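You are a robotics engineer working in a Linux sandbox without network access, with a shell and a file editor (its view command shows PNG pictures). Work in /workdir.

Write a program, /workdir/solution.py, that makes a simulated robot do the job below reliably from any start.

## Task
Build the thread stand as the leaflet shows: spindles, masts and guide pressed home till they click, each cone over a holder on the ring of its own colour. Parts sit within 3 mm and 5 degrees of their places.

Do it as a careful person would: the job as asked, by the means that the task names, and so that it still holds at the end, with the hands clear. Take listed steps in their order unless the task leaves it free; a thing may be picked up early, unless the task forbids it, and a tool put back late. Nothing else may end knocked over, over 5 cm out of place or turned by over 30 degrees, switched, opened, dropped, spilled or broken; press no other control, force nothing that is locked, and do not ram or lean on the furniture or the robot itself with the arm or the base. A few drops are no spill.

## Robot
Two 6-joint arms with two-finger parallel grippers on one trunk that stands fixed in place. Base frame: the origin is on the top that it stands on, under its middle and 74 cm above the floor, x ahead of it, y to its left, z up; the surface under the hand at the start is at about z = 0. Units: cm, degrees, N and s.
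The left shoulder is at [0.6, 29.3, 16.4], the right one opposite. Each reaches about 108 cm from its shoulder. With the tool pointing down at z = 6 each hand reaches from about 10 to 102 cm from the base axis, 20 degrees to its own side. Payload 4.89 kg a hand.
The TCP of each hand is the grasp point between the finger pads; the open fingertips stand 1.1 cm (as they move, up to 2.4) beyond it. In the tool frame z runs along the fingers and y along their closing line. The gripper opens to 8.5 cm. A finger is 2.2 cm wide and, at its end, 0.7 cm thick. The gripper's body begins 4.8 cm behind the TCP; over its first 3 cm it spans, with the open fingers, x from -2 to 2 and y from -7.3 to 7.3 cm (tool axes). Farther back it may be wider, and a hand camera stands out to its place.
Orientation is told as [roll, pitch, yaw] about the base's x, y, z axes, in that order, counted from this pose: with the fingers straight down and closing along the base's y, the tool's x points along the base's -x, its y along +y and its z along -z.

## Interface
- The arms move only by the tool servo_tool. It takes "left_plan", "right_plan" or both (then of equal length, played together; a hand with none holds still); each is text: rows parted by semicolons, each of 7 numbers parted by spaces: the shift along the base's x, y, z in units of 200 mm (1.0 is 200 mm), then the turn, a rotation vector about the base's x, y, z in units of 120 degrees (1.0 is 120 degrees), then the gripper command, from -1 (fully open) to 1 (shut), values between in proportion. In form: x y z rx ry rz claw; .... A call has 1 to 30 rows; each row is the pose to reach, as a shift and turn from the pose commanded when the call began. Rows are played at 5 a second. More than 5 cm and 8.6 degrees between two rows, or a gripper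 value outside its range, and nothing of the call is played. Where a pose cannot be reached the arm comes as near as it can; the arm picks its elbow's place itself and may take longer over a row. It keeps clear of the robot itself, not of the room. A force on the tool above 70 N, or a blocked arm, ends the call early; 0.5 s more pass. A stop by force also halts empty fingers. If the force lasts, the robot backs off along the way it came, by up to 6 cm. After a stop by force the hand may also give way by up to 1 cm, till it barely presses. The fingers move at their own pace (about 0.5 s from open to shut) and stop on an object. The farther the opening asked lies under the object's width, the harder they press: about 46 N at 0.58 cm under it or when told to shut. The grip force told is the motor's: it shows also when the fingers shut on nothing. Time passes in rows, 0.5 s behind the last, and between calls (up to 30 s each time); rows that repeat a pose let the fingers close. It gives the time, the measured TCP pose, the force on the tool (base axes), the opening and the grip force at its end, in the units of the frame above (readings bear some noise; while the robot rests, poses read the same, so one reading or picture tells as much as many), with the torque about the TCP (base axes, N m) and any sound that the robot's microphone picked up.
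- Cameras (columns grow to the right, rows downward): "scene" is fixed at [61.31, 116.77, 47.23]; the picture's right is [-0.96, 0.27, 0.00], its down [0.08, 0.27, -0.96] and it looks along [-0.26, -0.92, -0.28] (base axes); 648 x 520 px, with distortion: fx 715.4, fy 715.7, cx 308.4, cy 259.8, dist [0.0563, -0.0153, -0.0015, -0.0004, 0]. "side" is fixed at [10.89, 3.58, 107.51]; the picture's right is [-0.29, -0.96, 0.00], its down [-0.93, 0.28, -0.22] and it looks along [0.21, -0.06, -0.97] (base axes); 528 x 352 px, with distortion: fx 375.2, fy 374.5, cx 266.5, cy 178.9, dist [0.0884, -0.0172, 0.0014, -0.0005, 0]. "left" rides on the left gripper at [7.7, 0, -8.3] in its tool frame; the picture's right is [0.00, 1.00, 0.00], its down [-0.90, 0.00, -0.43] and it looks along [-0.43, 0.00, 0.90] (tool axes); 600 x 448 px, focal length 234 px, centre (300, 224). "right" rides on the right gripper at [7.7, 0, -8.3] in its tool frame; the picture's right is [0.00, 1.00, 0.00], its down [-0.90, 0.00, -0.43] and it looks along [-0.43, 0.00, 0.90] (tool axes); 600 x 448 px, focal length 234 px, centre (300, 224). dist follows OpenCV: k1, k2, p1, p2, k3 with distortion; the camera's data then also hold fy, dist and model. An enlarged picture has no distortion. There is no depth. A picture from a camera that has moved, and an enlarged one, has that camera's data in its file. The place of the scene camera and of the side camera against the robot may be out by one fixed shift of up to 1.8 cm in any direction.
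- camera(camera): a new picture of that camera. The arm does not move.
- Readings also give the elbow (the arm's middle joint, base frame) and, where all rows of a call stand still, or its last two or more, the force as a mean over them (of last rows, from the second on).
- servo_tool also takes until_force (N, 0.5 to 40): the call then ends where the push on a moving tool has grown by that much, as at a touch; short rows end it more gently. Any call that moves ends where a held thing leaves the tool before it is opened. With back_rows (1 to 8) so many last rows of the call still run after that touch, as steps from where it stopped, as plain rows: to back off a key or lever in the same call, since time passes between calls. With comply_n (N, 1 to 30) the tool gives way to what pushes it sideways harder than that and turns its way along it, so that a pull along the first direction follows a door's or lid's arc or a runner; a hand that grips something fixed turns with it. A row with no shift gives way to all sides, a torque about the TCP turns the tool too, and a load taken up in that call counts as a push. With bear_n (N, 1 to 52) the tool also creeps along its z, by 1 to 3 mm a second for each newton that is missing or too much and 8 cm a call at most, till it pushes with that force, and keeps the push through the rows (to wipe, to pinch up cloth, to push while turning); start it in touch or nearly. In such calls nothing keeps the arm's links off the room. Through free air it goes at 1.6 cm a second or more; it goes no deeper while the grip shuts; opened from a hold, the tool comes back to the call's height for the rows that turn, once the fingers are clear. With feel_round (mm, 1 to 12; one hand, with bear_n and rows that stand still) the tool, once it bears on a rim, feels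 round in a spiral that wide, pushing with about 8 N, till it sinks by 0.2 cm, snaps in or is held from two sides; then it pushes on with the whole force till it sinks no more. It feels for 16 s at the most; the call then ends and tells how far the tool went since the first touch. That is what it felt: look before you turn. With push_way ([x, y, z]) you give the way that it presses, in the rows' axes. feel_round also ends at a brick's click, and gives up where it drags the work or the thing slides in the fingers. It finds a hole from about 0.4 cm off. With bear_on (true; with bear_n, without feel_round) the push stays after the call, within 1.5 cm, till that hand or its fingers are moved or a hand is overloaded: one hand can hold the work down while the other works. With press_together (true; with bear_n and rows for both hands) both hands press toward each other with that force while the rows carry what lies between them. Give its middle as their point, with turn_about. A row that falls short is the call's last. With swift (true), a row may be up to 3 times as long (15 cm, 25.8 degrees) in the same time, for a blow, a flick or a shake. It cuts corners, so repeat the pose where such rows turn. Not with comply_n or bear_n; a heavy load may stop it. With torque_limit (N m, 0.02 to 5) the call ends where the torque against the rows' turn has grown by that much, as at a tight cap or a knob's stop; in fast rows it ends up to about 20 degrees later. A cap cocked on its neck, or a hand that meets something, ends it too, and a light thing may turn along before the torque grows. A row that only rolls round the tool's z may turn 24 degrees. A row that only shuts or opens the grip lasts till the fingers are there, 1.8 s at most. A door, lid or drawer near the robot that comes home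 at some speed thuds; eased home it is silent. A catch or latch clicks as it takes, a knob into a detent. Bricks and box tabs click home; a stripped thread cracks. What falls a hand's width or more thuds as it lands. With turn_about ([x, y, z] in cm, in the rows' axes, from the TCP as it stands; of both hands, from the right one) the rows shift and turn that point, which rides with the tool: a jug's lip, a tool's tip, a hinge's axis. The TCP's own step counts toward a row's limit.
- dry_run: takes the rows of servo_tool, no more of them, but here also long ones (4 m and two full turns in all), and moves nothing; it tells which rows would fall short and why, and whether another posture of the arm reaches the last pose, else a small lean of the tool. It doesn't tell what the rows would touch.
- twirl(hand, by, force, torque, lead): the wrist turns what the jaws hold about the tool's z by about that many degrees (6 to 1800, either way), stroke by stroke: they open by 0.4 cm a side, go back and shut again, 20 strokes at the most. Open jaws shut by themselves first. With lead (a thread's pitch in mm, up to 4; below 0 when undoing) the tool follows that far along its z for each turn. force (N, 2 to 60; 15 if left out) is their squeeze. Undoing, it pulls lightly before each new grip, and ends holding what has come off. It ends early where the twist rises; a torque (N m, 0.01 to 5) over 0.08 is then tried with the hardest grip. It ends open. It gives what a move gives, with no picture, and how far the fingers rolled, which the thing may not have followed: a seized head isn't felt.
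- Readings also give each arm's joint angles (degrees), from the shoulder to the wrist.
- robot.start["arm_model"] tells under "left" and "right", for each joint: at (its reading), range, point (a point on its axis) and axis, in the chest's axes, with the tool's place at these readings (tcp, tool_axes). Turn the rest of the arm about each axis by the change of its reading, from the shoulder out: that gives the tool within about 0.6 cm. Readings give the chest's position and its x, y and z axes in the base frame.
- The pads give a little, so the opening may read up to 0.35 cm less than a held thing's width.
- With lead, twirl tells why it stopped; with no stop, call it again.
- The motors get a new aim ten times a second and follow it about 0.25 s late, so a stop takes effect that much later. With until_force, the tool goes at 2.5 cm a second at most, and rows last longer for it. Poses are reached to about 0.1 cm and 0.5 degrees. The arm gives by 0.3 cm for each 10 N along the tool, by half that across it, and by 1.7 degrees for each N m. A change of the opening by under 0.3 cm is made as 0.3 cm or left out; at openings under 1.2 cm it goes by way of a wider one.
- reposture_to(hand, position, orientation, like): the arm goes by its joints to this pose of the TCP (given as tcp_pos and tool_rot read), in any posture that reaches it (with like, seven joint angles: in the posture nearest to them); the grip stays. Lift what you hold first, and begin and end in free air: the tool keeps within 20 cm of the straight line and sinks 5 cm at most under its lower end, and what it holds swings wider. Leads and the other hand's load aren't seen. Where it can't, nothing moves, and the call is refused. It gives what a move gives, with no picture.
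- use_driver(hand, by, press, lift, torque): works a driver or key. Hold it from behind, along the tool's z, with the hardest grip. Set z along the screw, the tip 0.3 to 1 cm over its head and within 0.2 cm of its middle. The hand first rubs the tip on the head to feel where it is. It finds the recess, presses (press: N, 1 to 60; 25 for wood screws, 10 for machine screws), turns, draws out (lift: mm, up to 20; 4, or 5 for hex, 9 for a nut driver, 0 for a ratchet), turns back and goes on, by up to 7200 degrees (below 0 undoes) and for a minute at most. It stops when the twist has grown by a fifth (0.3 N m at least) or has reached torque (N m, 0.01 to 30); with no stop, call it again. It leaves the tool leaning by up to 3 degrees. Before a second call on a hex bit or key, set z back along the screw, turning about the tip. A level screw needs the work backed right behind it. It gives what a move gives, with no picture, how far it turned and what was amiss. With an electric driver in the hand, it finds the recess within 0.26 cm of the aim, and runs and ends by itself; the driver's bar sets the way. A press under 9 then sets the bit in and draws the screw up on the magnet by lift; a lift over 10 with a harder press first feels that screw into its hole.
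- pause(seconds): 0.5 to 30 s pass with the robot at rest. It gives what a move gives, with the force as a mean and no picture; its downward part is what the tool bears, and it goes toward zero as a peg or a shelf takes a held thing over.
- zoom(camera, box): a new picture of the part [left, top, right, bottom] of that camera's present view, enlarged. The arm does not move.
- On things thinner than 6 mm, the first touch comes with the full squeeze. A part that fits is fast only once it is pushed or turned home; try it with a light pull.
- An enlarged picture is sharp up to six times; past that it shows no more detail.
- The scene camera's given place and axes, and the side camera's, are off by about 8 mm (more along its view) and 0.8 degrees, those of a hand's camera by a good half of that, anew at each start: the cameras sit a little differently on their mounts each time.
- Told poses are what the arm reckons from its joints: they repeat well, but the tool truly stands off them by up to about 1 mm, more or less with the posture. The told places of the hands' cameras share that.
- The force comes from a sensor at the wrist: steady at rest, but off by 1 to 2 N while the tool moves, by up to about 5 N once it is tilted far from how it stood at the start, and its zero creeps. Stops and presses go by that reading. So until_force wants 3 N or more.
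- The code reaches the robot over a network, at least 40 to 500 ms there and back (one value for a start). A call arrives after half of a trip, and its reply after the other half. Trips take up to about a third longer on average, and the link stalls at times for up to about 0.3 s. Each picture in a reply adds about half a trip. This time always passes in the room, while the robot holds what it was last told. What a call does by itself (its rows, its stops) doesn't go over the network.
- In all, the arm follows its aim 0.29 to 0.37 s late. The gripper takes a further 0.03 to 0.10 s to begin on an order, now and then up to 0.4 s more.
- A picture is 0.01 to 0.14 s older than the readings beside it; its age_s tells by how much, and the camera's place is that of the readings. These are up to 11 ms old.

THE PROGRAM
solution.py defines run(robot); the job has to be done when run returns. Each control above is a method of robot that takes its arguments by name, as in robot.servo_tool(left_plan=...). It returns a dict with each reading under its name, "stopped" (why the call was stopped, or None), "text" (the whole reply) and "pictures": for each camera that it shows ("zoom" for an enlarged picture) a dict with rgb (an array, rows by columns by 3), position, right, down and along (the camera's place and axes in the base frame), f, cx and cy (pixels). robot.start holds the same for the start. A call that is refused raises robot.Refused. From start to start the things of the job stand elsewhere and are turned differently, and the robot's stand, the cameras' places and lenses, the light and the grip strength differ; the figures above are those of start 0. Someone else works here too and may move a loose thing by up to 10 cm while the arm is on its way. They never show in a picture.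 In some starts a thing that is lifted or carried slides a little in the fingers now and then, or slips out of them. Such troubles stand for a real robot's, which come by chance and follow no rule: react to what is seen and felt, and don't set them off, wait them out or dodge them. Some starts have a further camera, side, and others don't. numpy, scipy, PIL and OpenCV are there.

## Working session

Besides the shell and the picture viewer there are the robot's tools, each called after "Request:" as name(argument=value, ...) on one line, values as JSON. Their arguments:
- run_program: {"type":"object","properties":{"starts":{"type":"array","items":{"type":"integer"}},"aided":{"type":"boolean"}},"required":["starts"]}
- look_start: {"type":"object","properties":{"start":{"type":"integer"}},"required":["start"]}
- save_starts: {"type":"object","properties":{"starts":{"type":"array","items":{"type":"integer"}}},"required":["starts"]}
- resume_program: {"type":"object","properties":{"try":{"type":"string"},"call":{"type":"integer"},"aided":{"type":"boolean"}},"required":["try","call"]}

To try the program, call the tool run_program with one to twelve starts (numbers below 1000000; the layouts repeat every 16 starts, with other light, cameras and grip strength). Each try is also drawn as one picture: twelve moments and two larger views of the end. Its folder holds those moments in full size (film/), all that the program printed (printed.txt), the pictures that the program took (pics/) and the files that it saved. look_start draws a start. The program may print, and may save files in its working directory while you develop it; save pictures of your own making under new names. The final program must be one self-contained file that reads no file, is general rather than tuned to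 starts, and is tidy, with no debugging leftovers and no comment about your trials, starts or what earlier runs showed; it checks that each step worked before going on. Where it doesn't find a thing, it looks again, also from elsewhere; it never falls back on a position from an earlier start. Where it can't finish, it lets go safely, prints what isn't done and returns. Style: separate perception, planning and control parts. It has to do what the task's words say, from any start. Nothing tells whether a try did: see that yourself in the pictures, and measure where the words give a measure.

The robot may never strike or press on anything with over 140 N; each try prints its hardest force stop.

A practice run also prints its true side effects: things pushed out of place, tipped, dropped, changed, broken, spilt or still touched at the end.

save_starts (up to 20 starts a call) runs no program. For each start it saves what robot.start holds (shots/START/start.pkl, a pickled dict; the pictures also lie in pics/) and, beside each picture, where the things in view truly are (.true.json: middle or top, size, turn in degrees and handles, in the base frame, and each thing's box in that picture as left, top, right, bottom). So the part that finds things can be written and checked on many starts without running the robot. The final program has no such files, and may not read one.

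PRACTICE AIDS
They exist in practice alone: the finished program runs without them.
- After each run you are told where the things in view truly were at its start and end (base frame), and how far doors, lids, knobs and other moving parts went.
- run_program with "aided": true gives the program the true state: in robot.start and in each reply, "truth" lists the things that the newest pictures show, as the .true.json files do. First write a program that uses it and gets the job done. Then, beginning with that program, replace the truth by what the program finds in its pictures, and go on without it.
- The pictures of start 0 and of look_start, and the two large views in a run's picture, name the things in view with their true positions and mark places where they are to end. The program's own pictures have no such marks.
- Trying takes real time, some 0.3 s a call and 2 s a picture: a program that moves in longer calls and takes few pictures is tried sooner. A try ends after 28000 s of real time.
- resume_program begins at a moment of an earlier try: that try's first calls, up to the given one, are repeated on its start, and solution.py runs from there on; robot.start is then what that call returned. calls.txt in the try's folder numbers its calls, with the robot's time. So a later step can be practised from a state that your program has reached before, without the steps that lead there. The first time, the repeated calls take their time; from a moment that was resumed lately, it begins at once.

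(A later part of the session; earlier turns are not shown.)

```bash
cd /workdir; cat src/d_planning.py
```

```text
# =============================================================================
# Planning
# =============================================================================

UPPER_ARM, FOREARM, WRIST_LINK, WRIST_OFFSET, HAND_LENGTH = 42.5, 39.2, 10.0, 13.4, 24.2
COLUMN_BALLS, UPPER_BALLS = 5, 19   # how many of an arm's balls reach up to its shoulder, and to its elbow
WIDE_OPEN = 8.5
CAMERA_PLACE = np.array([7.7, 0, -8.3])
PAD_HALF_LENGTH, PAD_HALF_WIDTH = 1.9, 1.1
POST = np.vstack([[(1, y, z, 5.5) for y, z in product((-1.5, 1.5), (2, 8))],
                  ball_chain((-1.5, 0, 12), (-20, 0, 66), 3.5, 14)])
CRUISE_HEIGHT = 12.5   # nothing swings lower, since a cone may have been set down in the way
HOVER = 3.0            # a part is measured this far over the mouth of its seat
LIFT = 2.5             # a part is first lifted straight up by this much, out of its cup
ROW_SHIFT, ROW_TURN = 4.0, 7.2
LEANS = [0] + [sign * lean for lean in (*range(15, 85, 10), 90, 110, 130, 145) for sign in (-1, 1)]
REGRASP_COST = 120

# The room round the rack, from the middle of its row of spindles.
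TO_SIDE_WALL, TO_BACK_WALL, TO_EASEL, TO_EASEL_END, EASEL_TOP = 32.0, 39.5, 19.3, 50.5, 26.5
EASEL_NORMAL = unit(np.array([-26.0, 0, 16.7]))
TIGHTEST_ROOM = make_pose((29.5, -24.5, 0))   # the arms keep to this until the rack has been seen


def hand_axes(yaw, pitch=0.0):
    return turn(UP, yaw) @ turn(LEFT, pitch) @ TOOL_DOWN


def fingertip(opening):
    """How far the fingertips stand beyond the TCP."""
    return np.sqrt(5.7 ** 2 - (opening / 2 - 0.6) ** 2) - 3.3


def pad_balls(opening):
    return np.array([(x, side * (opening / 2 + 0.7), fingertip(opening) - back, 0.75)
                     for x, side, back in product((-0.5, 0.5), (-1, 1), (0.6, 1.5, 2.4, 3.3))])


def body_balls(opening):
    half = np.array([(0, 1.8 + 0.5 * opening, fingertip(opening) - 5.1, 1.6), (0, 3 + 0.3 * opening, -5, 1.9),
                     (0, 4.2 + 0.12 * opening, -7, 2.2), (0, 1.5, -7, 2.3), (0, 4, -9.5, 2.5),
                     (8.3, 0.8, -10.3, 2.6), (5.5, 1, -12.5, 2.2), (-4.2, 0.8, -11, 2.4)])
    return np.vstack([half, half * (1, -1, 1, 1), ball_chain(-11.5 * UP, -26.5 * UP, 4.4, 5)])


class Arm:
    """Geometry of the left (side 1) or right (side -1) arm.

    A posture holds its heading, the wrist's reach, the TCP's height and the three wrist angles.
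    """

    def __init__(self, side):
        self.side = side
        self.shoulder = np.array([6.0, 42.0 * side, 16.4])

    def posture(self, tool):
        x, y, _ = place(tool, -HAND_LENGTH * UP) - self.shoulder
        reach = np.sqrt(max(x * x + y * y - WRIST_OFFSET ** 2, 0))
        heading = np.degrees(np.arctan2(y, x) + np.arctan2(self.side * WRIST_OFFSET, reach))
        axes = turn(UP, -heading) @ tool[:3, :3] @ TOOL_DOWN
        angles = np.arctan2([axes[0, 2], -axes[1, 2], axes[1, 0]], [axes[2, 2], norm(axes[1, :2]), axes[1, 1]])
        return np.array([heading, reach, tool[2, 3], *np.degrees(angles)])

    def tool(self, posture):
        heading, reach, height, pitch, bank, roll = posture
        axes = turn(UP, heading) @ turn(LEFT, pitch) @ turn(AHEAD, bank) @ hand_axes(roll)
        wrist = self.shoulder + turn(UP, heading) @ (reach, -self.side * WRIST_OFFSET, 0)
        return make_pose([*(wrist + HAND_LENGTH * axes[:, 2])[:2], height], axes)

    def links(self, tool):
        """Balls of the arm up to the forearm, balls of the wrist, and whether the joints allow it."""
        heading, reach, _, pitch, bank, roll = self.posture(tool)
        frame = make_pose(self.shoulder, turn(UP, heading))
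        inward = -self.side * LEFT
        wrist = place(inv(frame) @ tool, -HAND_LENGTH * UP)
        end = wrist - WRIST_LINK * turn(LEFT, pitch)[:, 0] - WRIST_OFFSET * inward
        bend = np.arccos(np.clip((end @ end - UPPER_ARM ** 2 - FOREARM ** 2) / (2 * UPPER_ARM * FOREARM), -1, 1))
        lift = np.arctan2(end[0], end[2]) - np.arctan2(FOREARM * np.sin(bend), UPPER_ARM + FOREARM * np.cos(bend))
        lift, bend = np.degrees([lift, bend])
        elbow = UPPER_ARM * turn(LEFT, lift)[:, 2]
        allowed = (reach > 8 and 15 < bend < 161 and lift > -85 and -55 < lift + bend - pitch < 260
                   and abs(bank) < 66 and abs(roll) < 171 and abs(heading) < 130)
        arm = np.vstack([axis_balls((-15, 7.6)), ball_chain(-10 * UP, 1.5 * UP, 6.3, 4),
                         ball_chain(4 * inward, 15.8 * inward, 6.3, 4),
                         ball_chain(13.8 * inward, elbow + 13.8 * inward, 5.4, 10),
                         ball_chain(elbow + 1.5 * inward, elbow + 15 * inward, 6.1, 4),
                         ball_chain(elbow + 0.7 * inward, end + 0.7 * inward, 4.3, 10)])
        joints = np.vstack([ball_chain(end - 1.3 * inward, end + WRIST_OFFSET * inward, 4.4, 5),
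                            ball_chain(end + WRIST_OFFSET * inward, wrist, 4.8, 3)])
        return place_balls(frame, arm), place_balls(frame, joints), allowed

    def balls(self, tool, opening):
        hand = np.vstack([pad_balls(opening), body_balls(opening)])
        return np.vstack([*self.links(tool)[:2], place_balls(tool, hand)])

    def swing(self, start, goal):
        """Poses that lead round the arm's own column from one pose to another."""
        first, last = self.posture(start), self.posture(goal)
        return in_rows(lambda share: self.tool(first + share * (last - first)), ROW_SHIFT)


def in_rows(pose_at, step):
    """Poses along a path, near enough to each other to be played as rows."""
    probes = [pose_at(share) for share in np.linspace(0, 1, 7)]
    twists = np.array([twist_between(a, b, a[:3, 3]) for a, b in zip(probes, probes[1:])])
    count = 1 + int(6 * max(norm(twists[:, :3], axis=1).max() / step, norm(twists[:, 3:], axis=1).max() / ROW_TURN))
    return [pose_at((k + 1) / count) for k in range(count)]


def straight(start, goal, step=ROW_SHIFT):
    twist = twist_between(start, goal, start[:3, 3])
    return in_rows(lambda share: twisted(start, share * twist, start[:3, 3]), step)


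@dataclass(eq=False)
class Seat:
    """A place on the stand for one part."""
    kind: Kind
    offset: np.ndarray
    colour: str = None
    filled: bool = False

    def takes(self, part):
        return part.kind is self.kind and part.colour in (None, self.colour)

    def __str__(self):
        return self.kind.name + (f" on the {self.colour} ring" if self.colour else "")


class Bench:
    """What is known of the stand, the loose parts and the room."""

    def __init__(self):
        self.base = None
        self.seats = []
        self.loose = []
        self.empty_cups = NO_BALLS
        self.rack = TIGHTEST_ROOM

    def lay_out_seats(self, ring_colours):
        for kind in LEAFLET_ORDER:
            places = zip(RING_CENTRES, ring_colours) if kind in ON_RINGS else [(np.zeros(3), None)]
            self.seats += [Seat(kind, centre + kind.home * UP, colour) for centre, colour in places]

    def seated(self, seat):
        return Part(seat.kind, self.base @ make_pose(seat.offset), seat.colour if seat.kind is CONE else None)

    def stand_shape(self):
        """The stand as built so far. Parts that sit with play only hide what lies behind them."""
        shape = Shape().join(BASE.shape, np.eye(4))
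        for seat in self.seats:
            if seat.filled:
                shape.join(seat.kind.shape, make_pose(seat.offset), with_edges=seat.kind.clicks)
        return shape

    def loose_balls(self, but=None):
        return np.vstack([NO_BALLS] + [part.balls for part in self.loose if part is not but])

    def part_balls(self, but=None):
        return np.vstack([self.loose_balls(but)] + [self.seated(seat).balls for seat in self.seats if seat.filled])

    def balls(self, but=None):
        base = NO_BALLS if self.base is None else place_balls(self.base, BASE.balls)
        return np.vstack([base, self.empty_cups, self.part_balls(but)])

    def take(self, part):
        self.loose.remove(part)
        if part.in_cup:
            self.empty_cups = np.vstack([self.empty_cups, place_balls(part.pose, axis_balls((0.3, 1.5)))])

    def is_over_plate(self, point):
        return abs(place(inv(self.base), point)[:2]).max() < PLATE_HALF

    def locate_rack(self):
        """Places the room by the row of spindles, once all of them have been seen standing in it."""
        feet = np.array([part.pose[:3, 3] for part in self.loose if part.kind is SPINDLE]).reshape(-1, 3)
        if len(feet) == len(RING_CENTRES) and np.ptp(feet[:, 0]) < 3:
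            yaw = -np.degrees(np.polyfit(feet[:, 1], feet[:, 0], 1)[0])
            self.rack = make_pose(feet.mean(axis=0) * (1, 1, 0), turn(UP, yaw))

    def missing(self):
        """Kinds and colours of the parts that are needed but not known, the most striking first."""
        needed = Counter((seat.kind, self.seated(seat).colour) for seat in self.seats if not seat.filled)
        known = Counter((part.kind, part.colour) for part in self.loose)
        return sorted(needed - known, key=lambda wanted: SEARCH_ORDER.index(wanted[0]))


def room_gaps(rack, balls):
    """Free space between each ball and the walls and the leaflet's easel."""
    points = place(inv(rack), balls[:, :3])
    x, y, z = points.T
    easel = np.max([(points - TO_EASEL * AHEAD) @ EASEL_NORMAL, y - TO_EASEL_END, z - EASEL_TOP], axis=0)
    return np.min([y + TO_SIDE_WALL, TO_BACK_WALL - x, easel], axis=0) - balls[:, 3]


@dataclass
class Space:
    """The free space of one arm."""
    arm: Arm
    things: np.ndarray
    other_arm: np.ndarray
    rack: np.ndarray

    def clearance(self, tool, opening, load=NO_BALLS):
        """Least free space round the arm at this pose, less a margin from walls and from the robot."""
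        arm, wrist, allowed = self.arm.links(tool)
        if not allowed:
            return -np.inf
        body = place_balls(tool, body_balls(opening))
        hand = np.vstack([body, place_balls(tool, pad_balls(opening))])
        load = place_balls(tool, load)
        whole = np.vstack([arm, wrist, hand, load])
        floor = min((balls[:, 2] - balls[:, 3]).min() for balls in (body, wrist))
        itself = min(gap(hand, arm) - 2.6, gap(wrist, arm[:UPPER_BALLS]) - 3.7, gap(load, arm) - 0.7,
                     gap(whole, POST) - 1.8, gap(whole, self.other_arm) - 3.0)
        return min(gap(whole[COLUMN_BALLS:], self.things), 4 * itself,
                   room_gaps(self.rack, whole).min() - 0.7, floor - 0.8)

    def is_clear(self, poses, opening, load, least):
        return all(self.clearance(pose, opening, load) >= least for pose in poses)

    def way_up(self, pose, opening, load, height):
        """The end of a clear straight way that brings hand and load to this height, or None."""
        balls = place_balls(pose, np.vstack([pad_balls(opening), body_balls(opening), load]))
        rise = max(0.0, height - (balls[:, 2] - balls[:, 3]).min())
        least = min(0.2, self.clearance(pose, opening, load) - 0.4)
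        outward = turn(UP, self.arm.posture(pose)[0])[:, 0]
        for way in (UP, UP - 2 * pose[:3, 2], 2 * UP + outward, UP + outward, UP + 2 * outward):
            top = shifted(pose, way * rise / way[2])
            if self.is_clear(straight(pose, top, 1.5), opening, load, least):
                return top
        return None

    def route(self, start, goal, opening, load=NO_BALLS):
        """Legs of a clear way (up, across and down), or None."""
        if self.clearance(goal, opening, load) < 0:
            return None
        hand = np.vstack([pad_balls(opening), body_balls(opening), load])
        for height in CRUISE_HEIGHT + np.array([0, 4, 8, 13, 18, 24]):
            out, over = (self.way_up(pose, opening, load, height) for pose in (start, goal))
            if out is None or over is None:
                return None
            across = self.arm.swing(out, over)
            least = min(0.5, *(self.clearance(pose, opening, load) - 0.3 for pose in (out, over)))
            if (all(gap(place_balls(pose, hand), self.things) > 2.0 for pose in across)
                    and self.is_clear(across, opening, load, least)):
                return [straight(start, out, 3.0), across, straight(over, goal, 3.0)]
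        return None


def tightness(clearance):
    """Cost of a pose that leaves little room."""
    return np.inf if clearance < 0.05 else 30 / min(clearance + 0.2, 2.0) - 15


def plumbed(part):
    """The part's pose, set upright if it nearly is."""
    if part.tilt > 6:
        return part.pose
    twist = np.concatenate([np.zeros(3), np.degrees(np.cross(part.pose[:3, 2], UP))])
    return twisted(part.pose, twist, place(part.pose, part.kind.grip * UP))


def spins(kind):
    return range(0, 360, 15 if kind.is_round else 90)


def grip_pose(kind, lean):
    """Pose of the tool in the frame of a part that it grips, leaning about its closing line."""
    axes = hand_axes(0, lean)
    pads = kind.grip + PAD_HALF_LENGTH * abs(axes[2, 2]) + 0.9 * abs(axes[2, 0])
    return make_pose(pads * UP + (PAD_HALF_LENGTH - fingertip(kind.width)) * axes[:, 2], axes)


def grasp(part, spin, lean):
    """The tool pose that grips a part, with the fingertips clear of what it rests on."""
    kind = part.kind
    tool = plumbed(part) @ make_pose(axes=turn(UP, spin)) @ grip_pose(kind, lean)
    tips = [(x * PAD_HALF_WIDTH, y * (kind.gape / 2 + 0.7), fingertip(kind.width))
            for x, y in product((-1, 1), repeat=2)]
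    return shifted(tool, max(0.0, part.corners[:, 2].min() + 0.1 - place(tool, tips)[:, 2].min()) * UP)


def grasps(part, lean):
    """The grasps round a part's axis that come from above and close nearly level."""
    pose = plumbed(part)
    level = np.degrees(np.arctan2(pose[2, 1], pose[2, 0])) if part.kind.is_round else 0
    tools = [grasp(part, level + spin, lean) for spin in spins(part.kind)]
    return [tool for tool in tools if tool[2, 2] < -0.25 and abs(tool[2, 1]) < (0.3 if part.kind.is_round else 0.72)]


def nearest_grasp(part, tool):
    """The grasp of a part, as it now lies, that is most like this one."""
    axes = plumbed(part)[:3, :3].T @ tool[:3, :3] @ TOOL_DOWN
    spin, lean = np.degrees(np.arctan2([-axes[0, 1], -axes[2, 0]], [axes[1, 1], axes[2, 2]]))
    return grasp(part, spin if part.kind.is_round else 90 * round(spin / 90), lean)


def stand_off(part, tool):
    """The pose above a grasp at which the fingertips are well clear of the part."""
    depth = part.corners[:, 2].max() - place(tool, fingertip(part.kind.width) * UP)[2]
    return shifted(tool, (depth + 2.5) * UP)


def over_seat(kind, tool, height=HOVER):
    """The pose that holds a part this far over the mouth of its seat, from the one that seats it."""
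    return shifted(tool, (kind.mouth - kind.home + height) * UP)


def seatings(space, seated, in_hand):
    """(cost, tool pose) for each way to hold a part on its seat, the best first."""
    kind, options = seated.kind, []
    for spin in spins(kind):
        tool = seated.pose @ make_pose(axes=turn(UP, spin)) @ inv(in_hand)
        room = min(space.clearance(pose, kind.gape) for pose in (tool, over_seat(kind, tool)))
        options.append((tightness(room) + 4 * (1 + tool[0, 0]), tool))
    return sorted((option for option in options if option[0] < np.inf), key=lambda option: option[0])


def nearest_seating(seated, tool, in_hand):
    """The tool pose that seats a held part with the least turn about its axis."""
    axes = inv(seated.pose) @ tool @ in_hand
    spin = np.degrees(np.arctan2(axes[1, 0] - axes[0, 1], axes[0, 0] + axes[1, 1]))
    spin = spin if seated.kind.is_round else 90 * round(spin / 90)
    return seated.pose @ make_pose(axes=turn(UP, spin)) @ inv(in_hand)


def grasp_options(space, part, seated):
    """Yields (cost, tool pose) for the grasps that an arm can make, the best first.

    Those with which the part cannot be seated, but only put down elsewhere, come last.
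    """
    options = []
    for lean in LEANS:
        while options and options[0][0] < abs(lean):
            yield options.pop(0)
        tools = grasps(part, lean)
        ways_to_seat = tools and seatings(space, seated, inv(grip_pose(part.kind, lean)))
        onward = ways_to_seat[0][0] if ways_to_seat else REGRASP_COST
        for tool in tools:
            room = space.clearance(tool, part.kind.gape)
            if room > 0:
                room = min(room, *(space.clearance(pose, part.kind.gape)
                                   for pose in straight(tool, stand_off(part, tool))))
            _, reach, *_, roll = space.arm.posture(tool)
            slant = max(abs(lean), angle_between(tool[:3, 2], -UP)) + 60 * abs(tool[2, 1])
            if tightness(room) < np.inf:
                options.append((slant + 0.06 * abs(roll) + 0.1 * abs(reach - 35) + tightness(room) + onward, tool))
        options.sort(key=lambda option: option[0])
    yield from options


def best_grasp(space, start, part, seated, failed):
    """Cost and tool pose of the best grasp that has a way in and out and is unlike the failed ones."""
    for cost, tool in grasp_options(space, part, seated):
        load = place_balls(inv(tool) @ part.pose, part.kind.balls)
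        if (not any(is_near(tool, other, 3.0, 25.0) for other in failed)
                and space.way_up(shifted(tool, LIFT * UP), part.kind.width, load, CRUISE_HEIGHT + 4) is not None
                and space.route(start, stand_off(part, tool), part.kind.gape)):
            return cost, tool
    return np.inf, None


def put_down_poses(space, held):
    """Tool poses that stand a held part on a free spot of the bench or, failing that, lay it there."""
    spots_by_room = sorted(product(range(20, 48, 4), range(-24, 25, 4), [1.0], [0.0]),
                           key=lambda ball: -min(gap(np.array([ball]), np.vstack([space.things, POST])),
                                                 room_gaps(space.rack, np.array([ball]))[0]))
    upright = np.degrees(np.arctan2(held.pose[0, 2], -held.pose[2, 2]))
    pitches = [upright - 90, upright + 90] if held.kind.standing.in_cup else [upright, upright - 90, upright + 90]
    for pitch, spot in product(pitches, spots_by_room[:8]):
        axes = hand_axes(space.arm.posture(make_pose(spot[:3], TOOL_DOWN))[0], pitch)
        height = -(held.corners @ axes[2]).min()
        tool = make_pose([*(spot[:2] - (axes @ held.middle)[:2]), height], axes)
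        if abs(pitch) < 80 and space.clearance(tool, held.kind.gape) > 0:
            yield tool


def viewing_pose(target, height, yaw, pitch):
    """Tool pose at this height from which the hand's camera has a point in the clear."""
    axes = hand_axes(yaw, pitch)
    eye, sight = axes @ CAMERA_PLACE, axes @ (-0.3, 0, 1)
    return make_pose(target - eye - sight * (target[2] - height - eye[2]) / sight[2], axes)


def calibration_poses(arm, base):
    return [viewing_pose(base[:3, 3], 20, yaw * arm.side, pitch)
            for yaw, pitch in ((-115, -15), (-55, 25), (10, -15), (80, 10))]


def lookouts(arm):
    """Poses from which a hand looks over its side of the bench, the most telling first."""
    return [viewing_pose(np.array([x, y * arm.side, 0]), height, yaw * arm.side, pitch)
            for x, y, height, yaw, pitch in ((28, 29, 29, 0, 5), (16, 26, 28, -45, 30), (44, 14, 30, -20, 20),
                                             (22, 40, 26, -10, 30), (46, 36, 28, 0, 25), (16, 8, 28, -30, 30))]


def close_lookouts(arm, point):
    """For each of several directions, the poses from which a hand looks at a place, the nearest first."""
    return [[viewing_pose(point * (1, 1, 0), height, yaw * arm.side, pitch) for height in (20, 26, 32)]
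            for yaw, pitch in ((-20, 15), (-100, -15), (0, 45), (70, -10), (0, -15), (-90, 45))]


def watch_poses(arm, base):
    """Poses from which an idle hand watches the stand from its own side, the best first."""
    x, y, _ = np.zeros(3) if base is None else base[:3, 3]
    return [make_pose((max(x, 35), y + arm.side * distance, 35), hand_axes(-90 * arm.side, -15))
            for distance in (34, 31, 28, 25, 22)]
```

```bash
cd /workdir; cat src/e_control.py
```

```text
# =============================================================================
# Control
# =============================================================================

ROWS_PER_CALL = 15
SIDE_STIFFNESS = 60.0   # N for each cm that the arm gives sideways
STILL = np.zeros(6)


class Setback(Exception):
    """A step has not worked."""


class Lost(Setback):
    """A part is no longer where it was."""

    def __init__(self, why, place):
        super().__init__(why)
        self.place = place


class Link:
    """The robot's controls, its latest readings and whether it has heard a click."""

    def __init__(self, robot):
        self.robot = robot
        self.readings = robot.start
        self.clicked = False

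    def call(self, control, **arguments):
        try:
            reply = getattr(self.robot, control)(**arguments)
        except self.robot.Refused as refusal:
            raise Setback(f"the robot refused a call ({refusal})") from refusal
        self.readings = {**self.readings, **reply}
        self.clicked |= any(word in str(reply.get("heard")) for word in ("snap", "click"))
        return reply


class Hand:
    """Moves one arm, works its fingers and takes pictures with its camera."""

    def __init__(self, link, name):
        self.link, self.name = link, name
        self.arm = Arm(1 if name == "left" else -1)
        self.mount = np.eye(4)
        self.finder = View(link.readings["pictures"][name], self.mount)
        self.camera = inv(self.pose) @ self.finder.told
        self.asked_opening = self.opening
        self.held = None   # the part in the fingers, with its pose in the tool frame

    def _read(self, what):
        return np.array(self.link.readings[f"{self.name}_{what}"], float)

    @property
    def pose(self):
        axes = Rotation.from_euler("xyz", self._read("tool_rot"), degrees=True).as_matrix()
        return make_pose(self._read("tcp_pos"), axes @ TOOL_DOWN)

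    @property
    def force(self):
        return self._read("force")

    @property
    def opening(self):
        return float(np.clip(self._read("opening"), 0, WIDE_OPEN))

    @property
    def balls(self):
        return self.arm.balls(self.pose, self.opening)

    @property
    def load(self):
        return self.held.balls if self.held else NO_BALLS

    def box_round(self, points, margin):
        self.finder.pose = self.pose @ self.camera @ self.mount
        return self.finder.box_round(points, margin)

    def picture(self, box=None):
        if box is None:
            return View(self.link.call("camera", camera=self.name)["pictures"][self.name], self.mount)
        return View(self.link.call("zoom", camera=self.name, box=box)["pictures"]["zoom"], self.mount)

    def play(self, twists, **options):
        """Plays rows, each a twist from the present pose; tells why they were stopped, if they were."""
        claw = 1 - 2 * self.asked_opening / WIDE_OPEN
        rows = (" ".join(f"{value:.5f}" for value in (*twist[:3] / 20, *twist[3:] / 120, claw)) for twist in twists)
        stopped = self.link.call("servo_tool", **{f"{self.name}_plan": ";".join(rows)}, **options)["stopped"]
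        if self.held and self.opening < 0.5 * self.held.kind.width:
            self.held = None
            raise Lost("it has slipped from the fingers", self.pose[:3, 3])
        return stopped

    def follow(self, poses, **options):
        for first in range(0, len(poses), ROWS_PER_CALL):
            start = self.pose
            stopped = self.play([twist_between(start, pose, start[:3, 3])
                                 for pose in poses[first:first + ROWS_PER_CALL]], **options)
            if stopped:
                return stopped
        return None

    def go(self, poses):
        """Follows poses through free air."""
        goal = poses[-1]
        if is_near(self.pose, goal, 0.05, 0.2):
            return
        stopped = self.follow(poses)
        if not stopped and not is_near(self.pose, goal, 0.3, 1.5) and is_near(self.pose, goal, 3.0, 8.0):
            stopped = self.follow(straight(self.pose, goal))
        if stopped or not is_near(self.pose, goal, 0.6, 2.5):
            raise Setback(stopped or f"the {self.name} arm fell short of a pose")

    def go_straight(self, goal):
        self.go(straight(self.pose, goal, 1.5))

    def feel_toward(self, goal, force, step=0.4):
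        """Goes toward a pose till it meets this force; tells whether it has met it."""
        return bool(self.follow(straight(self.pose, goal, step), until_force=force))

    def feel_for_hole(self):
        self.play([STILL] * 3, bear_n=10, feel_round=5, push_way=[0, 0, -1])

    def give_way(self, force):
        """Shifts sideways by as much as this force has bent the arm."""
        self.play([np.concatenate([force[:2] / SIDE_STIFFNESS, np.zeros(4)])])

    def bear_down(self, force):
        self.play([STILL] * 8, bear_n=force)

    def set_opening(self, opening):
        if opening != self.asked_opening:
            self.asked_opening = opening
            self.play([STILL] * 3)

    def grip(self, part):
        self.set_opening(0.0)
        if abs(self.opening - part.kind.width) > 0.3 + 0.12 * part.kind.width:
            opening = self.opening
            self.set_opening(part.kind.gape)
            raise Setback(f"the fingers shut to {opening:.1f} cm, which is not its width")
        self.held = Part(part.kind, inv(self.pose) @ part.pose, part.colour)

    def release(self):
        """Opens the fingers; gives the part where it was let go."""
        part, self.held = replace(self.held, pose=self.pose @ self.held.pose), None
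        self.set_opening(part.kind.gape)
        return part


class Rig:
    """Both hands at the bench: moves them clear of all that is known, and looks through them."""

    def __init__(self, robot):
        self.link = Link(robot)
        self.hands = [Hand(self.link, "right"), Hand(self.link, "left")]
        self.bench = Bench()

    def other(self, hand):
        return self.hands[hand is self.hands[0]]

    def space(self, hand, but=None):
        return Space(hand.arm, self.bench.balls(but), self.other(hand).balls, self.bench.rack)

    def space_to_take(self, hand, part):
        """The space that a hand will have for taking a part, once the other one is parked."""
        other = self.other(hand)
        alone = replace(self.space(other), other_arm=NO_BALLS)
        parked = next((pose for pose in watch_poses(other.arm, self.bench.base)
                       if alone.clearance(pose, WIDE_OPEN) > 0), other.pose)
        return replace(self.space(hand, part), other_arm=other.arm.balls(parked, WIDE_OPEN))

    def travel(self, hand, goals):
        """Goes to the first of these poses to which there is a clear way; tells whether there was one."""
        for goal in goals:
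            legs = self.space(hand).route(hand.pose, goal, hand.opening, hand.load)
            if legs:
                for leg in legs:
                    hand.go(leg)
                return True
        return False

    def park(self, hand):
        goals = watch_poses(hand.arm, self.bench.base)
        return is_near(hand.pose, goals[0], 1.0, 2.0) or self.travel(hand, goals)

    def park_both(self):
        return all([self.park(hand) for hand in self.hands + self.hands[:1]][1:])

    def make_room_for(self, hand):
        return self.park(self.other(hand)) or self.park_both()

    def blockers(self, things):
        return np.vstack([things, POST] + [hand.balls for hand in self.hands])

    def look(self, hand, box, hidden_by):
        view = hand.picture(box)
        view.blockers = self.blockers(hidden_by)
        return view

    def look_at(self, hand, points, margin, hidden_by):
        return self.look(hand, hand.box_round(points, margin), hidden_by)
```

```bash
cd /workdir; cat src/f_job.py
```

```text
# =============================================================================
# The job
# =============================================================================

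IN_FINGERS = np.array([0.6, 0.15, 0.6, 4.0, 8.0, 4.0])
ON_SEAT = np.array([0.5, 0.5, 0.1, 0.5, 0.5, 5.0])
ATTEMPTS = 10
SEAT_TOLERANCE = 0.22


class Scout:
    """Finds and measures things, and keeps the bench up to date."""

    def __init__(self, rig):
        self.rig, self.bench = rig, rig.bench
        self.dismissed = []

    def tour(self, near=None):
        """Yields a hand at each lookout: first round this place, then all over the bench."""
        rig = self.rig
        stops = [(hand, [pose]) for poses in zip(*(lookouts(hand.arm) for hand in rig.hands))
                 for hand, pose in zip(rig.hands, poses)]
        if near is not None:
            hand = max(rig.hands, key=lambda hand: hand.arm.side * near[1])
            stops = [(hand, poses) for poses in close_lookouts(hand.arm, near)] + stops
        for hand, poses in stops:
            if rig.travel(hand, poses) or rig.make_room_for(hand) and rig.travel(hand, poses):
                hand.set_opening(WIDE_OPEN)
                yield hand

    def find_base(self):
        for hand in chain(self.rig.hands, self.tour()):
            for spot in spots(self.rig.look(hand, None, NO_BALLS), BASE, BASE.standing)[:3]:
                view = self.rig.look_at(hand, spot[None], 13.0, NO_BALLS)
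                pose, support = recognise(BASE, BASE.standing, view, spot)
                if support > RECOGNISED:
                    self.bench.base = pose
                    return
        raise Setback("the base is nowhere to be seen")

    def calibrate_cameras(self):
        """Looks at the bare base from all round: this places cameras and base, and shows the colours."""
        votes = []
        for hand in self.rig.hands:
            self.rig.make_room_for(hand)
            corners = place(self.bench.base, BASE.shape.corners)
            views = [self.rig.look_at(hand, corners, 0.5, NO_BALLS)
                     for pose in calibration_poses(hand.arm, self.bench.base) if self.rig.travel(hand, [pose])]
            hand.mount, self.bench.base, good = calibrate(views, self.bench.base)
            if good < 2:
                raise Setback(f"the {hand.name} camera has had no good look at the base")
            votes += [ring_colours(view, self.bench.base) for view in views]
        colours = max(votes, key=votes.count)
        if set(colours) != set(COLOUR_HUES):
            raise Setback("the colours of the rings cannot be told apart")
        self.bench.lay_out_seats(colours)

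    def examine(self, hand, spot, kind, cue, colour):
        """Enlarges a spot and notes the part that it turns out to be, if any."""
        extent = norm(kind.shape.corners - cue.height * UP, axis=1).max()
        view = self.rig.look_at(hand, spot[None], extent + cue.slack + 0.5, self.bench.part_balls())
        pose, support = recognise(kind, cue, view, spot)
        if support > RECOGNISED:
            part = Part(kind, pose, colour, cue.in_cup)
            if (gap(part.balls, self.bench.loose_balls()) > -1.5 and part.corners[:, 2].min() > -0.8
                    and colour in (None, colour_at(view, place(pose, circle(2.0, 4.4))))):
                self.bench.loose.append(part)
                return True
        self.dismissed.append((cue.stances, spot))
        return False

    def leads(self, view, kind, cue, colour):
        """Spots in a view that nothing known explains; those dismissed before come last."""
        height = cue.floor + (cue.height if cue is kind.standing else kind.width / 2)
        found = [view.at_height(spot, height) for spot in spots(view, kind, cue, colour)]
        found = [spot for spot in found if room_gaps(self.bench.rack, np.append(spot, 0)[None]) > -2]
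        return sorted(found, key=lambda spot: sum(stances is cue.stances and norm(spot - other) < 1.5
                                                  for stances, other in self.dismissed))

    def seek(self, hand, view, kind, cue, colour):
        """Follows up the leads that a view gives to parts of one kind."""
        misses = 0
        for spot in self.leads(view, kind, cue, colour):
            if misses > 2 or (kind, colour) not in self.bench.missing():
                return
            view.blockers = self.bench.part_balls()
            raised = view.at_height(spot, spot[2] + PLATE_TOP)
            if not view.sees(spot[None]):
                continue
            if not self.bench.is_over_plate(raised):
                misses += not self.examine(hand, spot, kind, cue, colour)
            elif self.thorough and not cue.in_cup:
                misses += not self.examine(hand, raised, kind, replace(cue, floor=cue.floor + PLATE_TOP), colour)

    def survey(self):
        """Finds the parts as they stand at first."""
        self.thorough = False
        for hand in self.tour():
            view = self.rig.look(hand, None, NO_BALLS)
            for kind, colour in self.bench.missing():
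                self.seek(hand, copy(view), kind, kind.standing, colour)
                self.bench.locate_rack()
            if not self.bench.missing():
                return

    def search(self, kind, near):
        """Seeks the missing parts of a kind, however they have come to rest, also on free seats."""
        self.thorough = True
        for hand in self.tour(near):
            for box in (MIDDLE_BOX, None):
                view = self.rig.look(hand, box, NO_BALLS)
                for _, colour in [wanted for wanted in self.bench.missing() if wanted[0] is kind]:
                    for seat in self.bench.seats:
                        foot = self.bench.seated(seat).pose[:3, 3]
                        if (box and near is not None and seat.kind is kind and not seat.filled
                                and norm((foot - near)[:2]) < 5 and view.sees(foot[None])):
                            self.examine(hand, foot, kind, seat_cue(kind), colour)
                    for cue in (kind.fallen, kind.standing):
                        self.seek(hand, copy(view), kind, cue, colour)
                if all(wanted is not kind for wanted, _ in self.bench.missing()):
                    return

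    def confirm(self, hand, part, earlier=()):
        """Measures a loose part anew from close by, and forgets it if it has gone."""
        view = self.rig.look_at(hand, part.corners, 1.5, self.bench.part_balls(but=part))
        pose, supports = track(part.in_cup or part.kind.shape, [*earlier, view], part.pose, RESTING)
        if max(supports) < CONFIRMED or supports[-1] < TRACED:
            self.bench.loose.remove(part)
            raise Lost("it is no longer where it was seen", part.middle)
        part.pose = pose
        return view

    def measure_on_stand(self, hand, part, doubt, frame=None):
        """Pose of a part at the stand and its best support, as both hands see it against the stand."""
        bench, shape = self.bench, self.bench.stand_shape()
        corners = place(bench.base, shape.corners)
        hidden_by = np.vstack([bench.loose_balls(), part.balls])
        front = self.rig.look_at(hand, corners, 0.0, hidden_by)
        side = self.rig.look_at(self.rig.other(hand), np.vstack([corners, part.corners]), 0.0, hidden_by)
        bench.base, supports = locate_stand(shape, front, side, bench.base)
        if max(supports) < CONFIRMED:
            raise Setback("the stand is no longer where it was seen")
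        side.blockers = self.rig.blockers(bench.part_balls(but=part))
        close = self.rig.look_at(hand, part.corners, 1.0, bench.part_balls(but=part))
        pose, supports = track(part.kind.shape, [side, close], part.pose, doubt, frame)
        return pose, max(supports)

    def measure_held(self, hand):
        part = replace(hand.held, pose=hand.pose @ hand.held.pose)
        pose, support = self.measure_on_stand(hand, part, IN_FINGERS, hand.pose)
        if support < TRACED:
            raise Setback("it cannot be made out in the fingers")
        hand.held.pose = inv(hand.pose) @ pose

    def measure_released(self, hand, part):
        part.pose, support = self.measure_on_stand(hand, part, ON_SEAT)
        if support < CONFIRMED:
            self.bench.loose.remove(part)
            raise Lost("it is not to be seen on its seat", part.middle)


class Builder:
    """Takes the parts and sets them on the stand."""

    def __init__(self, robot):
        self.rig = Rig(robot)
        self.bench = self.rig.bench
        self.scout = Scout(self.rig)
        self.failed_grasps = []
        self.misses = 0

    def choose(self, seat):
        """The part for a seat, with the hand and the tool pose that take it best."""
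        parts = [part for part in self.bench.loose if seat.takes(part)]
        parts = [part for part in parts if self.bench.is_over_plate(part.middle)] or parts
        options = [(*best_grasp(self.rig.space_to_take(hand, part), hand.pose, part, self.bench.seated(seat),
                                self.failed_grasps), hand, part) for part in parts for hand in self.rig.hands]
        if not options:
            raise Setback("it is nowhere to be seen")
        _, tool, hand, part = min(options, key=lambda option: option[0])
        if tool is None:
            raise Setback("neither hand can get at it")
        return part, hand, tool

    def pick(self, seat):
        part, hand, tool = self.choose(seat)
        self.rig.make_room_for(hand)
        hand.set_opening(part.kind.gape)
        if not self.rig.travel(hand, [stand_off(part, tool)]):
            raise Setback("the way to it is blocked")
        first = self.scout.confirm(hand, part)
        tool = nearest_grasp(part, tool)
        self.failed_grasps.append(tool)
        hand.go_straight(shifted(stand_off(part, tool), -1.2 * UP))
        if hand.feel_toward(shifted(tool, -0.4 * (part.tilt > 60) * UP), 6):
            if hand.pose[2, 3] > tool[2, 3] + 1.0:
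                raise Setback("the fingers met something on the way down")
            hand.go_straight(shifted(hand.pose, (0.08 + fingertip(part.kind.width) - fingertip(part.kind.gape)) * UP))
        self.scout.confirm(hand, part, [first])
        hand.grip(part)
        self.failed_grasps.pop()
        self.bench.take(part)
        self.rig.link.clicked = False
        hand.go_straight(shifted(hand.pose, LIFT * UP))
        return hand

    def let_go(self, hand):
        part = hand.release()
        self.bench.loose.append(part)
        return part

    def put_down(self, hand):
        tools = put_down_poses(self.rig.space(hand), hand.held)
        if not self.rig.travel(hand, (shifted(tool, LIFT * UP) for tool in tools)):
            raise Setback("there is no room to put it down")
        hand.feel_toward(shifted(hand.pose, -(LIFT + 1.0) * UP), 4, 0.25)
        hand.go_straight(stand_off(self.let_go(hand), hand.pose))

    def line_up(self, hand, seat):
        """Brings the held part over its seat; gives the tool pose that seats it."""
        for _ in range(3):
            options = seatings(self.rig.space(hand), self.bench.seated(seat), hand.held.pose)
            if not self.rig.travel(hand, [over_seat(seat.kind, tool) for _, tool in options]):
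                self.put_down(hand)
                raise Setback("it had to be put down for another grasp")
            self.scout.measure_held(hand)
            tool = nearest_seating(self.bench.seated(seat), hand.pose, hand.held.pose)
            if is_near(hand.pose, over_seat(seat.kind, tool), 1.0, 6.0):
                return tool
        raise Setback("it keeps shifting in the fingers")

    def lower(self, hand, seat, tool):
        """Lets the part down into or over its seat till it rests there."""
        hand.go_straight(over_seat(seat.kind, tool, 0.9))
        hand.go_straight(over_seat(seat.kind, tool, 0.4))
        weight = hand.force
        for force in (5, 10, 10, 12):
            hand.feel_toward(shifted(hand.pose, (tool[2, 3] - 0.3 - hand.pose[2, 3]) * UP), force, 0.25)
            height = hand.pose[2, 3] - tool[2, 3]
            if height < 0.45 or self.rig.link.clicked:
                return
            if height < seat.kind.mouth - seat.kind.home - 0.15:
                hand.give_way(hand.force - weight)
            elif self.misses:
                hand.feel_for_hole()
            else:
                break
        self.misses += 1
        raise Setback("it does not go onto its seat")

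    def press_in_grip(self, hand):
        for force in (12, 22, 32):
            if self.rig.link.clicked or not hand.feel_toward(shifted(hand.pose, -(0.5 + force / 25) * UP), force, 0.13):
                return

    def press_from_above(self, hand, part):
        """Presses a part that stands in its seat with the shut fingertips."""
        hand.set_opening(0.0)
        under_tips = make_pose((part.kind.length + fingertip(0.0)) * UP, TOOL_DOWN)
        options = seatings(self.rig.space(hand, part), part, under_tips)
        if not self.rig.travel(hand, [shifted(tool, 1.5 * UP) for _, tool in options]):
            raise Setback("the way to its top is blocked")
        if hand.feel_toward(shifted(hand.pose, -2.2 * UP), 5):
            for force in (25, 38, 52):
                if not self.rig.link.clicked:
                    hand.bear_down(force)
        hand.go_straight(shifted(hand.pose, 3.0 * UP))

    def set_down(self, hand, seat):
        self.lower(hand, seat, self.line_up(hand, seat))
        if seat.kind.clicks:
            self.press_in_grip(hand)
        part = self.let_go(hand)
        part.pose = self.bench.seated(seat).pose
        hand.go_straight(stand_off(part, hand.pose))
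        if not seat.kind.clicks:
            self.scout.measure_released(hand, part)
        elif not self.rig.link.clicked:
            self.press_from_above(hand, part)

    def accept_seated(self, kind):
        """Counts a loose part that sits right on a free seat as built in."""
        for seat, part in product(self.bench.seats, list(self.bench.loose)):
            if seat.kind is kind and not seat.filled and seat.takes(part):
                off = part.middle - self.bench.seated(seat).middle
                sits = norm(off[:2]) < SEAT_TOLERANCE and abs(off[2]) < 0.3 and part.tilt < 5
                if self.rig.link.clicked and norm(off) < 1.0 if kind.clicks else sits:
                    self.bench.loose.remove(part)
                    seat.filled, self.rig.link.clicked = True, False

    def back_off(self):
        for hand in self.rig.hands:
            if self.rig.space(hand).clearance(hand.pose, hand.opening, hand.load) < 1.0:
                hand.follow(straight(hand.pose, shifted(hand.pose, 3 * UP), 1.5))

    def fill(self, seat):
        self.failed_grasps, self.misses, near = [], 0, None
        for _ in range(ATTEMPTS):
            try:
                self.back_off()
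                hand = next((hand for hand in self.rig.hands if hand.held), None)
                if not hand and (near is not None or not any(map(seat.takes, self.bench.loose))):
                    self.scout.search(seat.kind, near)
                    self.accept_seated(seat.kind)
                    near = None
                if not seat.filled:
                    self.set_down(hand or self.pick(seat), seat)
            except Setback as setback:
                print(f"{seat}: {setback}")
                near = setback.place if isinstance(setback, Lost) else near
            self.accept_seated(seat.kind)
            if seat.filled:
                return
        raise Setback(f"the {seat} could not be set")

    def build(self):
        self.rig.park_both()
        self.scout.find_base()
        self.scout.calibrate_cameras()
        self.scout.survey()
        self.rig.park_both()
        for seat in self.bench.seats:
            if not seat.filled:
                self.fill(seat)
        self.rig.park_both()


def run(robot):
    builder = Builder(robot)
    try:
        builder.build()
        print("The thread stand is built.")
    except Setback as setback:
        print(f"Stopped: {setback}.")
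```

```bash
cd /workdir; cat dev/debug_tail.py dev/tail_drop.py dev/ev.py dev/show.sh dev/t4.py
```

```text
# ---------------- development wrapper ----------------
import pickle as _pk, time as _tm, traceback as _tb, sys as _sys
np.set_printoptions(suppress=True, linewidth=200, precision=2)
_QUIET = False; _EV = []; _N = [0]; _TRUTH = [None]; _T = [0.]
_NAMES = {'spindle':'spindle','cone holder':'cone holder','cone':'thread cone','thick mast':'thick mast','thin mast':'thin mast','guide':'thread guide','base':'thread stand base'}
_KINDS = {id(k.shape): k for k in (BASE,) + LEAFLET_ORDER}
_KINDS.update({id(k.standing.in_cup): k for k in LEAFLET_ORDER if k.standing.in_cup})
_call0 = Link.call
def _call(self, control, **a):
    r = _call0(self, control, **a); _N[0] += 1
    if 'truth' in r: _TRUTH[0] = r['truth']
    _T[0] = r.get('t', _T[0])
    _EV.append(('call', _N[0], control, a, {k: v for k, v in r.items() if k not in ('pictures', 'text', 'arm_model')}))
    if control == 'servo_tool':
        s = 'left' if 'left_plan' in a else 'right'
        ex = {k[:60]: str(v)[:110] for k, v in r.items() if k not in self.robot.start and 'joints allow' not in k and 'mean' not in k and k != 'truth' and 'as much as was asked' not in str(v)}
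        if ex or len(a) > 1:
            print('    #%d' % _N[0], s, {k: v for k, v in a.items() if 'plan' not in k}, 'stop' if r['stopped'] else '', r[s + '_tcp_pos'], 'F', r[s + '_force'], 'op', r[s + '_opening'], ex or '')
    elif 'heard' in r: print('    #%d heard' % _N[0], r['heard'])
    return r
Link.call = _call
_view0 = View.__init__
def _view(self, *a, **k):
    _view0(self, *a, **k); self.n = _N[0]
View.__init__ = _view
def _vs(v): return dict(n=v.n, told=v.told, pose=v.pose.copy(), focal=v.focal, centre=v.centre, blockers=v.blockers.astype(np.float32))
def _err(kind, pose):
    if pose is None: return ''
    m = place(pose, kind.middle if kind is not BASE else 1.8 * UP); o = '%s tilt %.1f' % (m, angle_between(pose[:3, 2], UP))
    c = [t for t in _TRUTH[0] or [] if t['name'] == _NAMES[kind.name]]
    if c:
        t = min(c, key=lambda t: norm(t['centre'] - m)); o += ' ERR %s true tilt %d' % (m - t['centre'], t['tilt'])
        if not kind.is_round: o += ' dyaw %.1f' % ((np.degrees(np.arctan2(pose[1, 0], pose[0, 0])) - t['yaw'] + 45) % 90 - 45)
    return o
_track0 = track
def track(shape, views, guess, doubt, *a, **k):
    t0 = _tm.process_time(); r = _track0(shape, views, guess, doubt, *a, **k); who = _sys._getframe(1).f_code.co_name
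    if who == 'measure_on_stand': who = _sys._getframe(2).f_code.co_name
    kind = _KINDS.get(id(shape), BASE)
    _EV.append(('fit', who, kind.name, [_vs(v) for v in views], guess, doubt, a, k, r, _TRUTH[0], [s.filled for s in _B[0].bench.seats]))
    print('  #%d %s %s sup %s moved %s' % (_N[0], who, kind.name, np.array(r[1]), twist_between(guess, r[0], guess[:3, 3])), _err(kind, r[0]), 'cpu %.1f' % (_tm.process_time() - t0))
    return r
_rec0 = recognise
def _ci(kind, cue): return 0 if cue.stances is kind.standing.stances else 1 if cue.stances is kind.fallen.stances else 2
def recognise(kind, cue, view, spot, *a, **k):
    r = _rec0(kind, cue, view, spot, *a, **k)
    _EV.append(('rec', kind.name, _ci(kind, cue), _vs(view), spot, r, _TRUTH[0], cue.floor))
    print('  #%d recognise %s/%d at %s sup %.2f' % (_N[0], kind.name, _ci(kind, cue), spot, r[1]), _err(BASE if kind.name == 'base' else kind, r[0]) if r[1] > .4 else '')
    return r
_spots0 = spots
def spots(view, kind, cue, colour=None):
    r = _spots0(view, kind, cue, colour); _EV.append(('spots', kind.name, int(cue is not kind.standing), colour, _vs(view), r, _TRUTH[0])); return r
_cal0 = calibrate
def calibrate(views, base):
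    r = _cal0(views, base); _EV.append(('cal', [_vs(v) for v in views], base, r))
    print('  calibrate', len(views), r[2], r[0][:3, 3], turn_vector(r[0][:3, :3]), _err(BASE, r[1])); return r
_fill0 = Builder.fill
def _fill(self, seat, *a):
    print('== %s  (#%d t=%.0f real=%.0f)' % (getattr(seat, 'name', seat), _N[0], _T[0], _tm.time() - _T0[0])); return _fill0(self, seat, *a)
Builder.fill = _fill
_B = [None]; _T0 = [0]; _binit = Builder.__init__
def _bi(self, robot): _B[0] = self; _binit(self, robot)
Builder.__init__ = _bi
_grip0 = Hand.grip
def _grip(self, part):
    _grip0(self, part); print('  #%d grip' % _N[0], self.name, 'op', self.opening, 'posture', self.arm.posture(self.pose), 'in hand', place(self.held.pose, part.kind.grip * UP), self.held.pose[:3, 2])
Hand.grip = _grip
def _verdict(robot):
    b = _B[0].bench
    if _TRUTH[0] is None or b.base is None: return
    T = robot.camera(camera='scene')['truth']; base = levelled(b.base); bad = []; worst = 0
    tb = [t for t in T if t['name'] == _NAMES['base']]
    if tb: base[:2, 3] = (np.array(tb[0]['centre'][:2]) + np.mean([t['centre'][:2] for t in T if norm(np.subtract(t['centre'], tb[0]['centre'])[:2]) < .3], 0)) / 2
    for s in b.seats:
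        m = place(base, s.offset + s.kind.middle); c = [t for t in T if t['name'] == _NAMES[s.kind.name]]
        if not c: continue
        t = min(c, key=lambda t: norm(t['centre'] - m)); d = norm(t['centre'] - m)
        if d < 3: worst = max(worst, d)
        if s.filled and (d > .27 or t['tilt'] > 4): bad.append('%s %.2f %d' % (s, d, t['tilt']))
    print('VERDICT filled %d/15 worst %.2f bad %s' % (sum(s.filled for s in b.seats), worst, bad))
_run0 = run
def run(robot):
    _T0[0] = _tm.time()
    global print
    import builtins as _b; _f = open('log.txt', 'w')
    def print(*a, **k):
        _b.print(*a, file=_f, flush=True)
        if isinstance(a[0], str) and not a[0].startswith((' ', '==')) and not (_QUIET and ': ' in a[0] and a[0][0].islower()): _b.print(*[str(x)[:150] for x in a])
    try: _run0(robot)
    except Exception: print(' ' + _tb.format_exc()); print('CRASH', _tb.format_exc()[-150:])
    _verdict(robot)
    print('END calls', _N[0], 't', _T[0], 'real %.0f' % (_tm.time() - _T0[0]))
    _pk.dump(_EV, open('ev.pkl', 'wb'))


# ---------------- deliberate drops, for practice ----------------
_RNG = [None]; _DUE = [None]; _LEFT = [0]; ATTEMPTS = 6; _PDROP = {'spindle': .5, 'cone holder': .5, 'cone': .5}
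_grip1 = Hand.grip
def _grip2(self, part):
    _grip1(self, part); _DUE[0] = None
    if _LEFT[0]: _LEFT[0] -= 1; _DUE[0] = int(_RNG[0].integers(4, 27))
Hand.grip = _grip2
_play0 = Hand.play
def _play(self, twists, **o):
    if self.held and _DUE[0] is not None:
        if 'until_force' in o: _DUE[0] = 0; twists = [STILL] * 2
        if _DUE[0] < len(twists):
            k, _DUE[0] = _DUE[0], None; kind = self.held.kind
            tw = (list(twists) + [twists[-1]] * 3)[:k + 2]; tw += [tw[-1]] * 2
            rows = ";".join(" ".join(f"{v:.5f}" for v in (*t[:3] / 20, *t[3:] / 120, 1 if i < k else 1 - 2 * (kind.width + 1.3) / 8.5)) for i, t in enumerate(tw))
            before = [t['centre'] for t in self.link.call('camera', camera='scene')['truth']]
            self.link.call('servo_tool', **{self.name + '_plan': rows})
            self.link.call('pause', seconds=3)
            T = self.link.call('camera', camera='scene')['truth']
            print('  #%d DROP' % _N[0], kind.name, 'from', self.pose[:3, 3], 'base', _B[0].bench.base[:2, 3], '->', [(t['name'], t['centre'], t['tilt']) for t in T if min(norm(np.subtract(t['centre'], c)) for c in before) > .4])
            return _play0(self, [STILL] * 4)
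        _DUE[0] -= len(twists)
    return _play0(self, twists, **o)
Hand.play = _play
class _Skip(Exception): pass
_search0 = Scout.search
def _search(self, kind, near):
    n = sum(p.kind is kind for p in self.bench.loose); _search0(self, kind, near)
    if sum(p.kind is kind for p in self.bench.loose) == n: raise _Skip('search failed')
Scout.search = _search
_fill1 = Builder.fill
def _fill2(self, seat):
    if _RNG[0] is None: _RNG[0] = np.random.default_rng(int(abs(self.rig.link.robot.start['pictures']['scene']['f']) * 1000) + _SEED)
    b = self.bench
    if any(s.kind is k and s.colour == seat.colour for s in _SKIPPED for k in {HOLDER: [SPINDLE], CONE: [SPINDLE, HOLDER], THIN_MAST: [THICK_MAST], GUIDE: [THICK_MAST, THIN_MAST]}.get(seat.kind, [])):
        _SKIPPED.append(seat); b.seats = [s for s in b.seats if s is not seat]; return
    _LEFT[0] = int(_RNG[0].random() < _PDROP.get(seat.kind.name, .85)); d = _LEFT[0]
    try:
        _fill1(self, seat)
        if d: print('  RECOVERED', seat.kind.name)
    except (Setback, _Skip) as e:
        print('FAILED', seat, e); _SKIPPED.append(seat); b.seats = [s for s in b.seats if s is not seat]
        for h in self.rig.hands:
            if h.held: self.put_down(h)
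Builder.fill = _fill2
_SKIPPED = []; _SEED = 0; _QUIET = True
import pickle,time,sys,json,glob,os
exec(''.join(open(f).read() for f in sorted(glob.glob('/workdir/src/[a-f]_*.py'))))
from mont import mont
np.set_printoptions(suppress=True,linewidth=200,precision=2)
KN={k.name:k for k in (BASE,)+LEAFLET_ORDER}
NAMES = {'spindle':'spindle','cone holder':'cone holder','cone':'thread cone','thick mast':'thick mast','thin mast':'thin mast','guide':'thread guide','base':'thread stand base'}
class Run:
    def __init__(s,n,st='*'):
        s.dir=glob.glob('/workdir/runs/%03d_start%s'%(int(n),st))[0]; s.ev=pickle.load(open(s.dir+'/ev.pkl','rb'))
        fs=sorted((f for f in glob.glob(s.dir+'/pics/*.png') if '/000_' not in f),key=lambda f:int(f.split('/')[-1].split('_')[0]))
        s.files=dict(zip([e[1] for e in s.ev if e[0]=='call' and e[2] in('camera','zoom')],fs))
    def view(s,d):
        rgb=cv2.imread(s.files[d['n']])[:,:,::-1]
        T=d['told']; v=View(dict(rgb=rgb,right=T[:3,0],down=T[:3,1],along=T[:3,2],position=T[:3,3],f=d['focal'],cx=d['centre'][0]+.5,cy=d['centre'][1]+.5),np.eye(4))
        v.pose=d['pose'].copy(); v.blockers=d['blockers'].astype(float); v.n=d['n']; return v
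    def of(s,tag): return [e for e in s.ev if e[0]==tag]
def draw(view,shape,pose,txt='',col=(0,255,0)):
    im=view.rgb[:,:,::-1].copy()
    if pose is not None:
        P,U,_,_=view.outline(shape,pose)[:4]
        for u,ok in zip(U,view.sees(P)): 
            if abs(u).max()<3000: cv2.circle(im,(int(u[0]*8),int(u[1]*8)),6,col if ok else (0,0,255),-1,cv2.LINE_AA,3)
    cv2.putText(im,txt,(5,25),0,.8,(0,255,255),2); return im
show () 
{ 
    awk -v a=$2 -v b=$3 '{ if (match($0,/#[0-9]+/)) n=substr($0,RSTART+1,RLENGTH-1)+0; if (n>=a && n<=b) print }' runs/$1/log.txt | grep -v "locate_stand" | cut -c1-230
}
from t3 import *
rng=np.random.default_rng(int(sys.argv[1])); res=Counter()
for it in range(60):
    s=rng.integers(16); b=bench_of(s,rng); k=rng.integers(14)
    for seat in b.seats[:k+1]:
        part=next(p for p in b.loose if seat.takes(p)); b.loose.remove(part); seat.filled=True
    seat.filled=False; K=seat.kind
    while 1:
        R=turn(UP,rng.uniform(0,360))@K.fallen.stances[0]; p=np.array([rng.uniform(10,48),rng.uniform(-40,30),0]); z=-(K.shape.corners@R[2]).min()+1.4*b.is_over_plate(p)
        part=Part(K,make_pose((p-R@K.middle)*(1,1,0)+z*UP,R))
        if gap(part.balls,np.vstack([b.balls(),POST]))>-.3 and room_gaps(b.rack,part.balls).min()>0 and norm(abs(p[:2])-(6,42))>11: break
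    b.loose.append(part); t0=time.time(); c,t,a,r=plan(b,part,seat)
    o='none' if t is None else 'direct' if r else 'regrasp'; res[o]+=1
    if o!='direct': print(s,o,K.name,part.middle,R[:,2],'base',b.base[:2,3],'cost %.0f gap %.1f'%(c,gap(part.balls,b.balls(part))),'t %.0f'%(time.time()-t0))
print(res)
```

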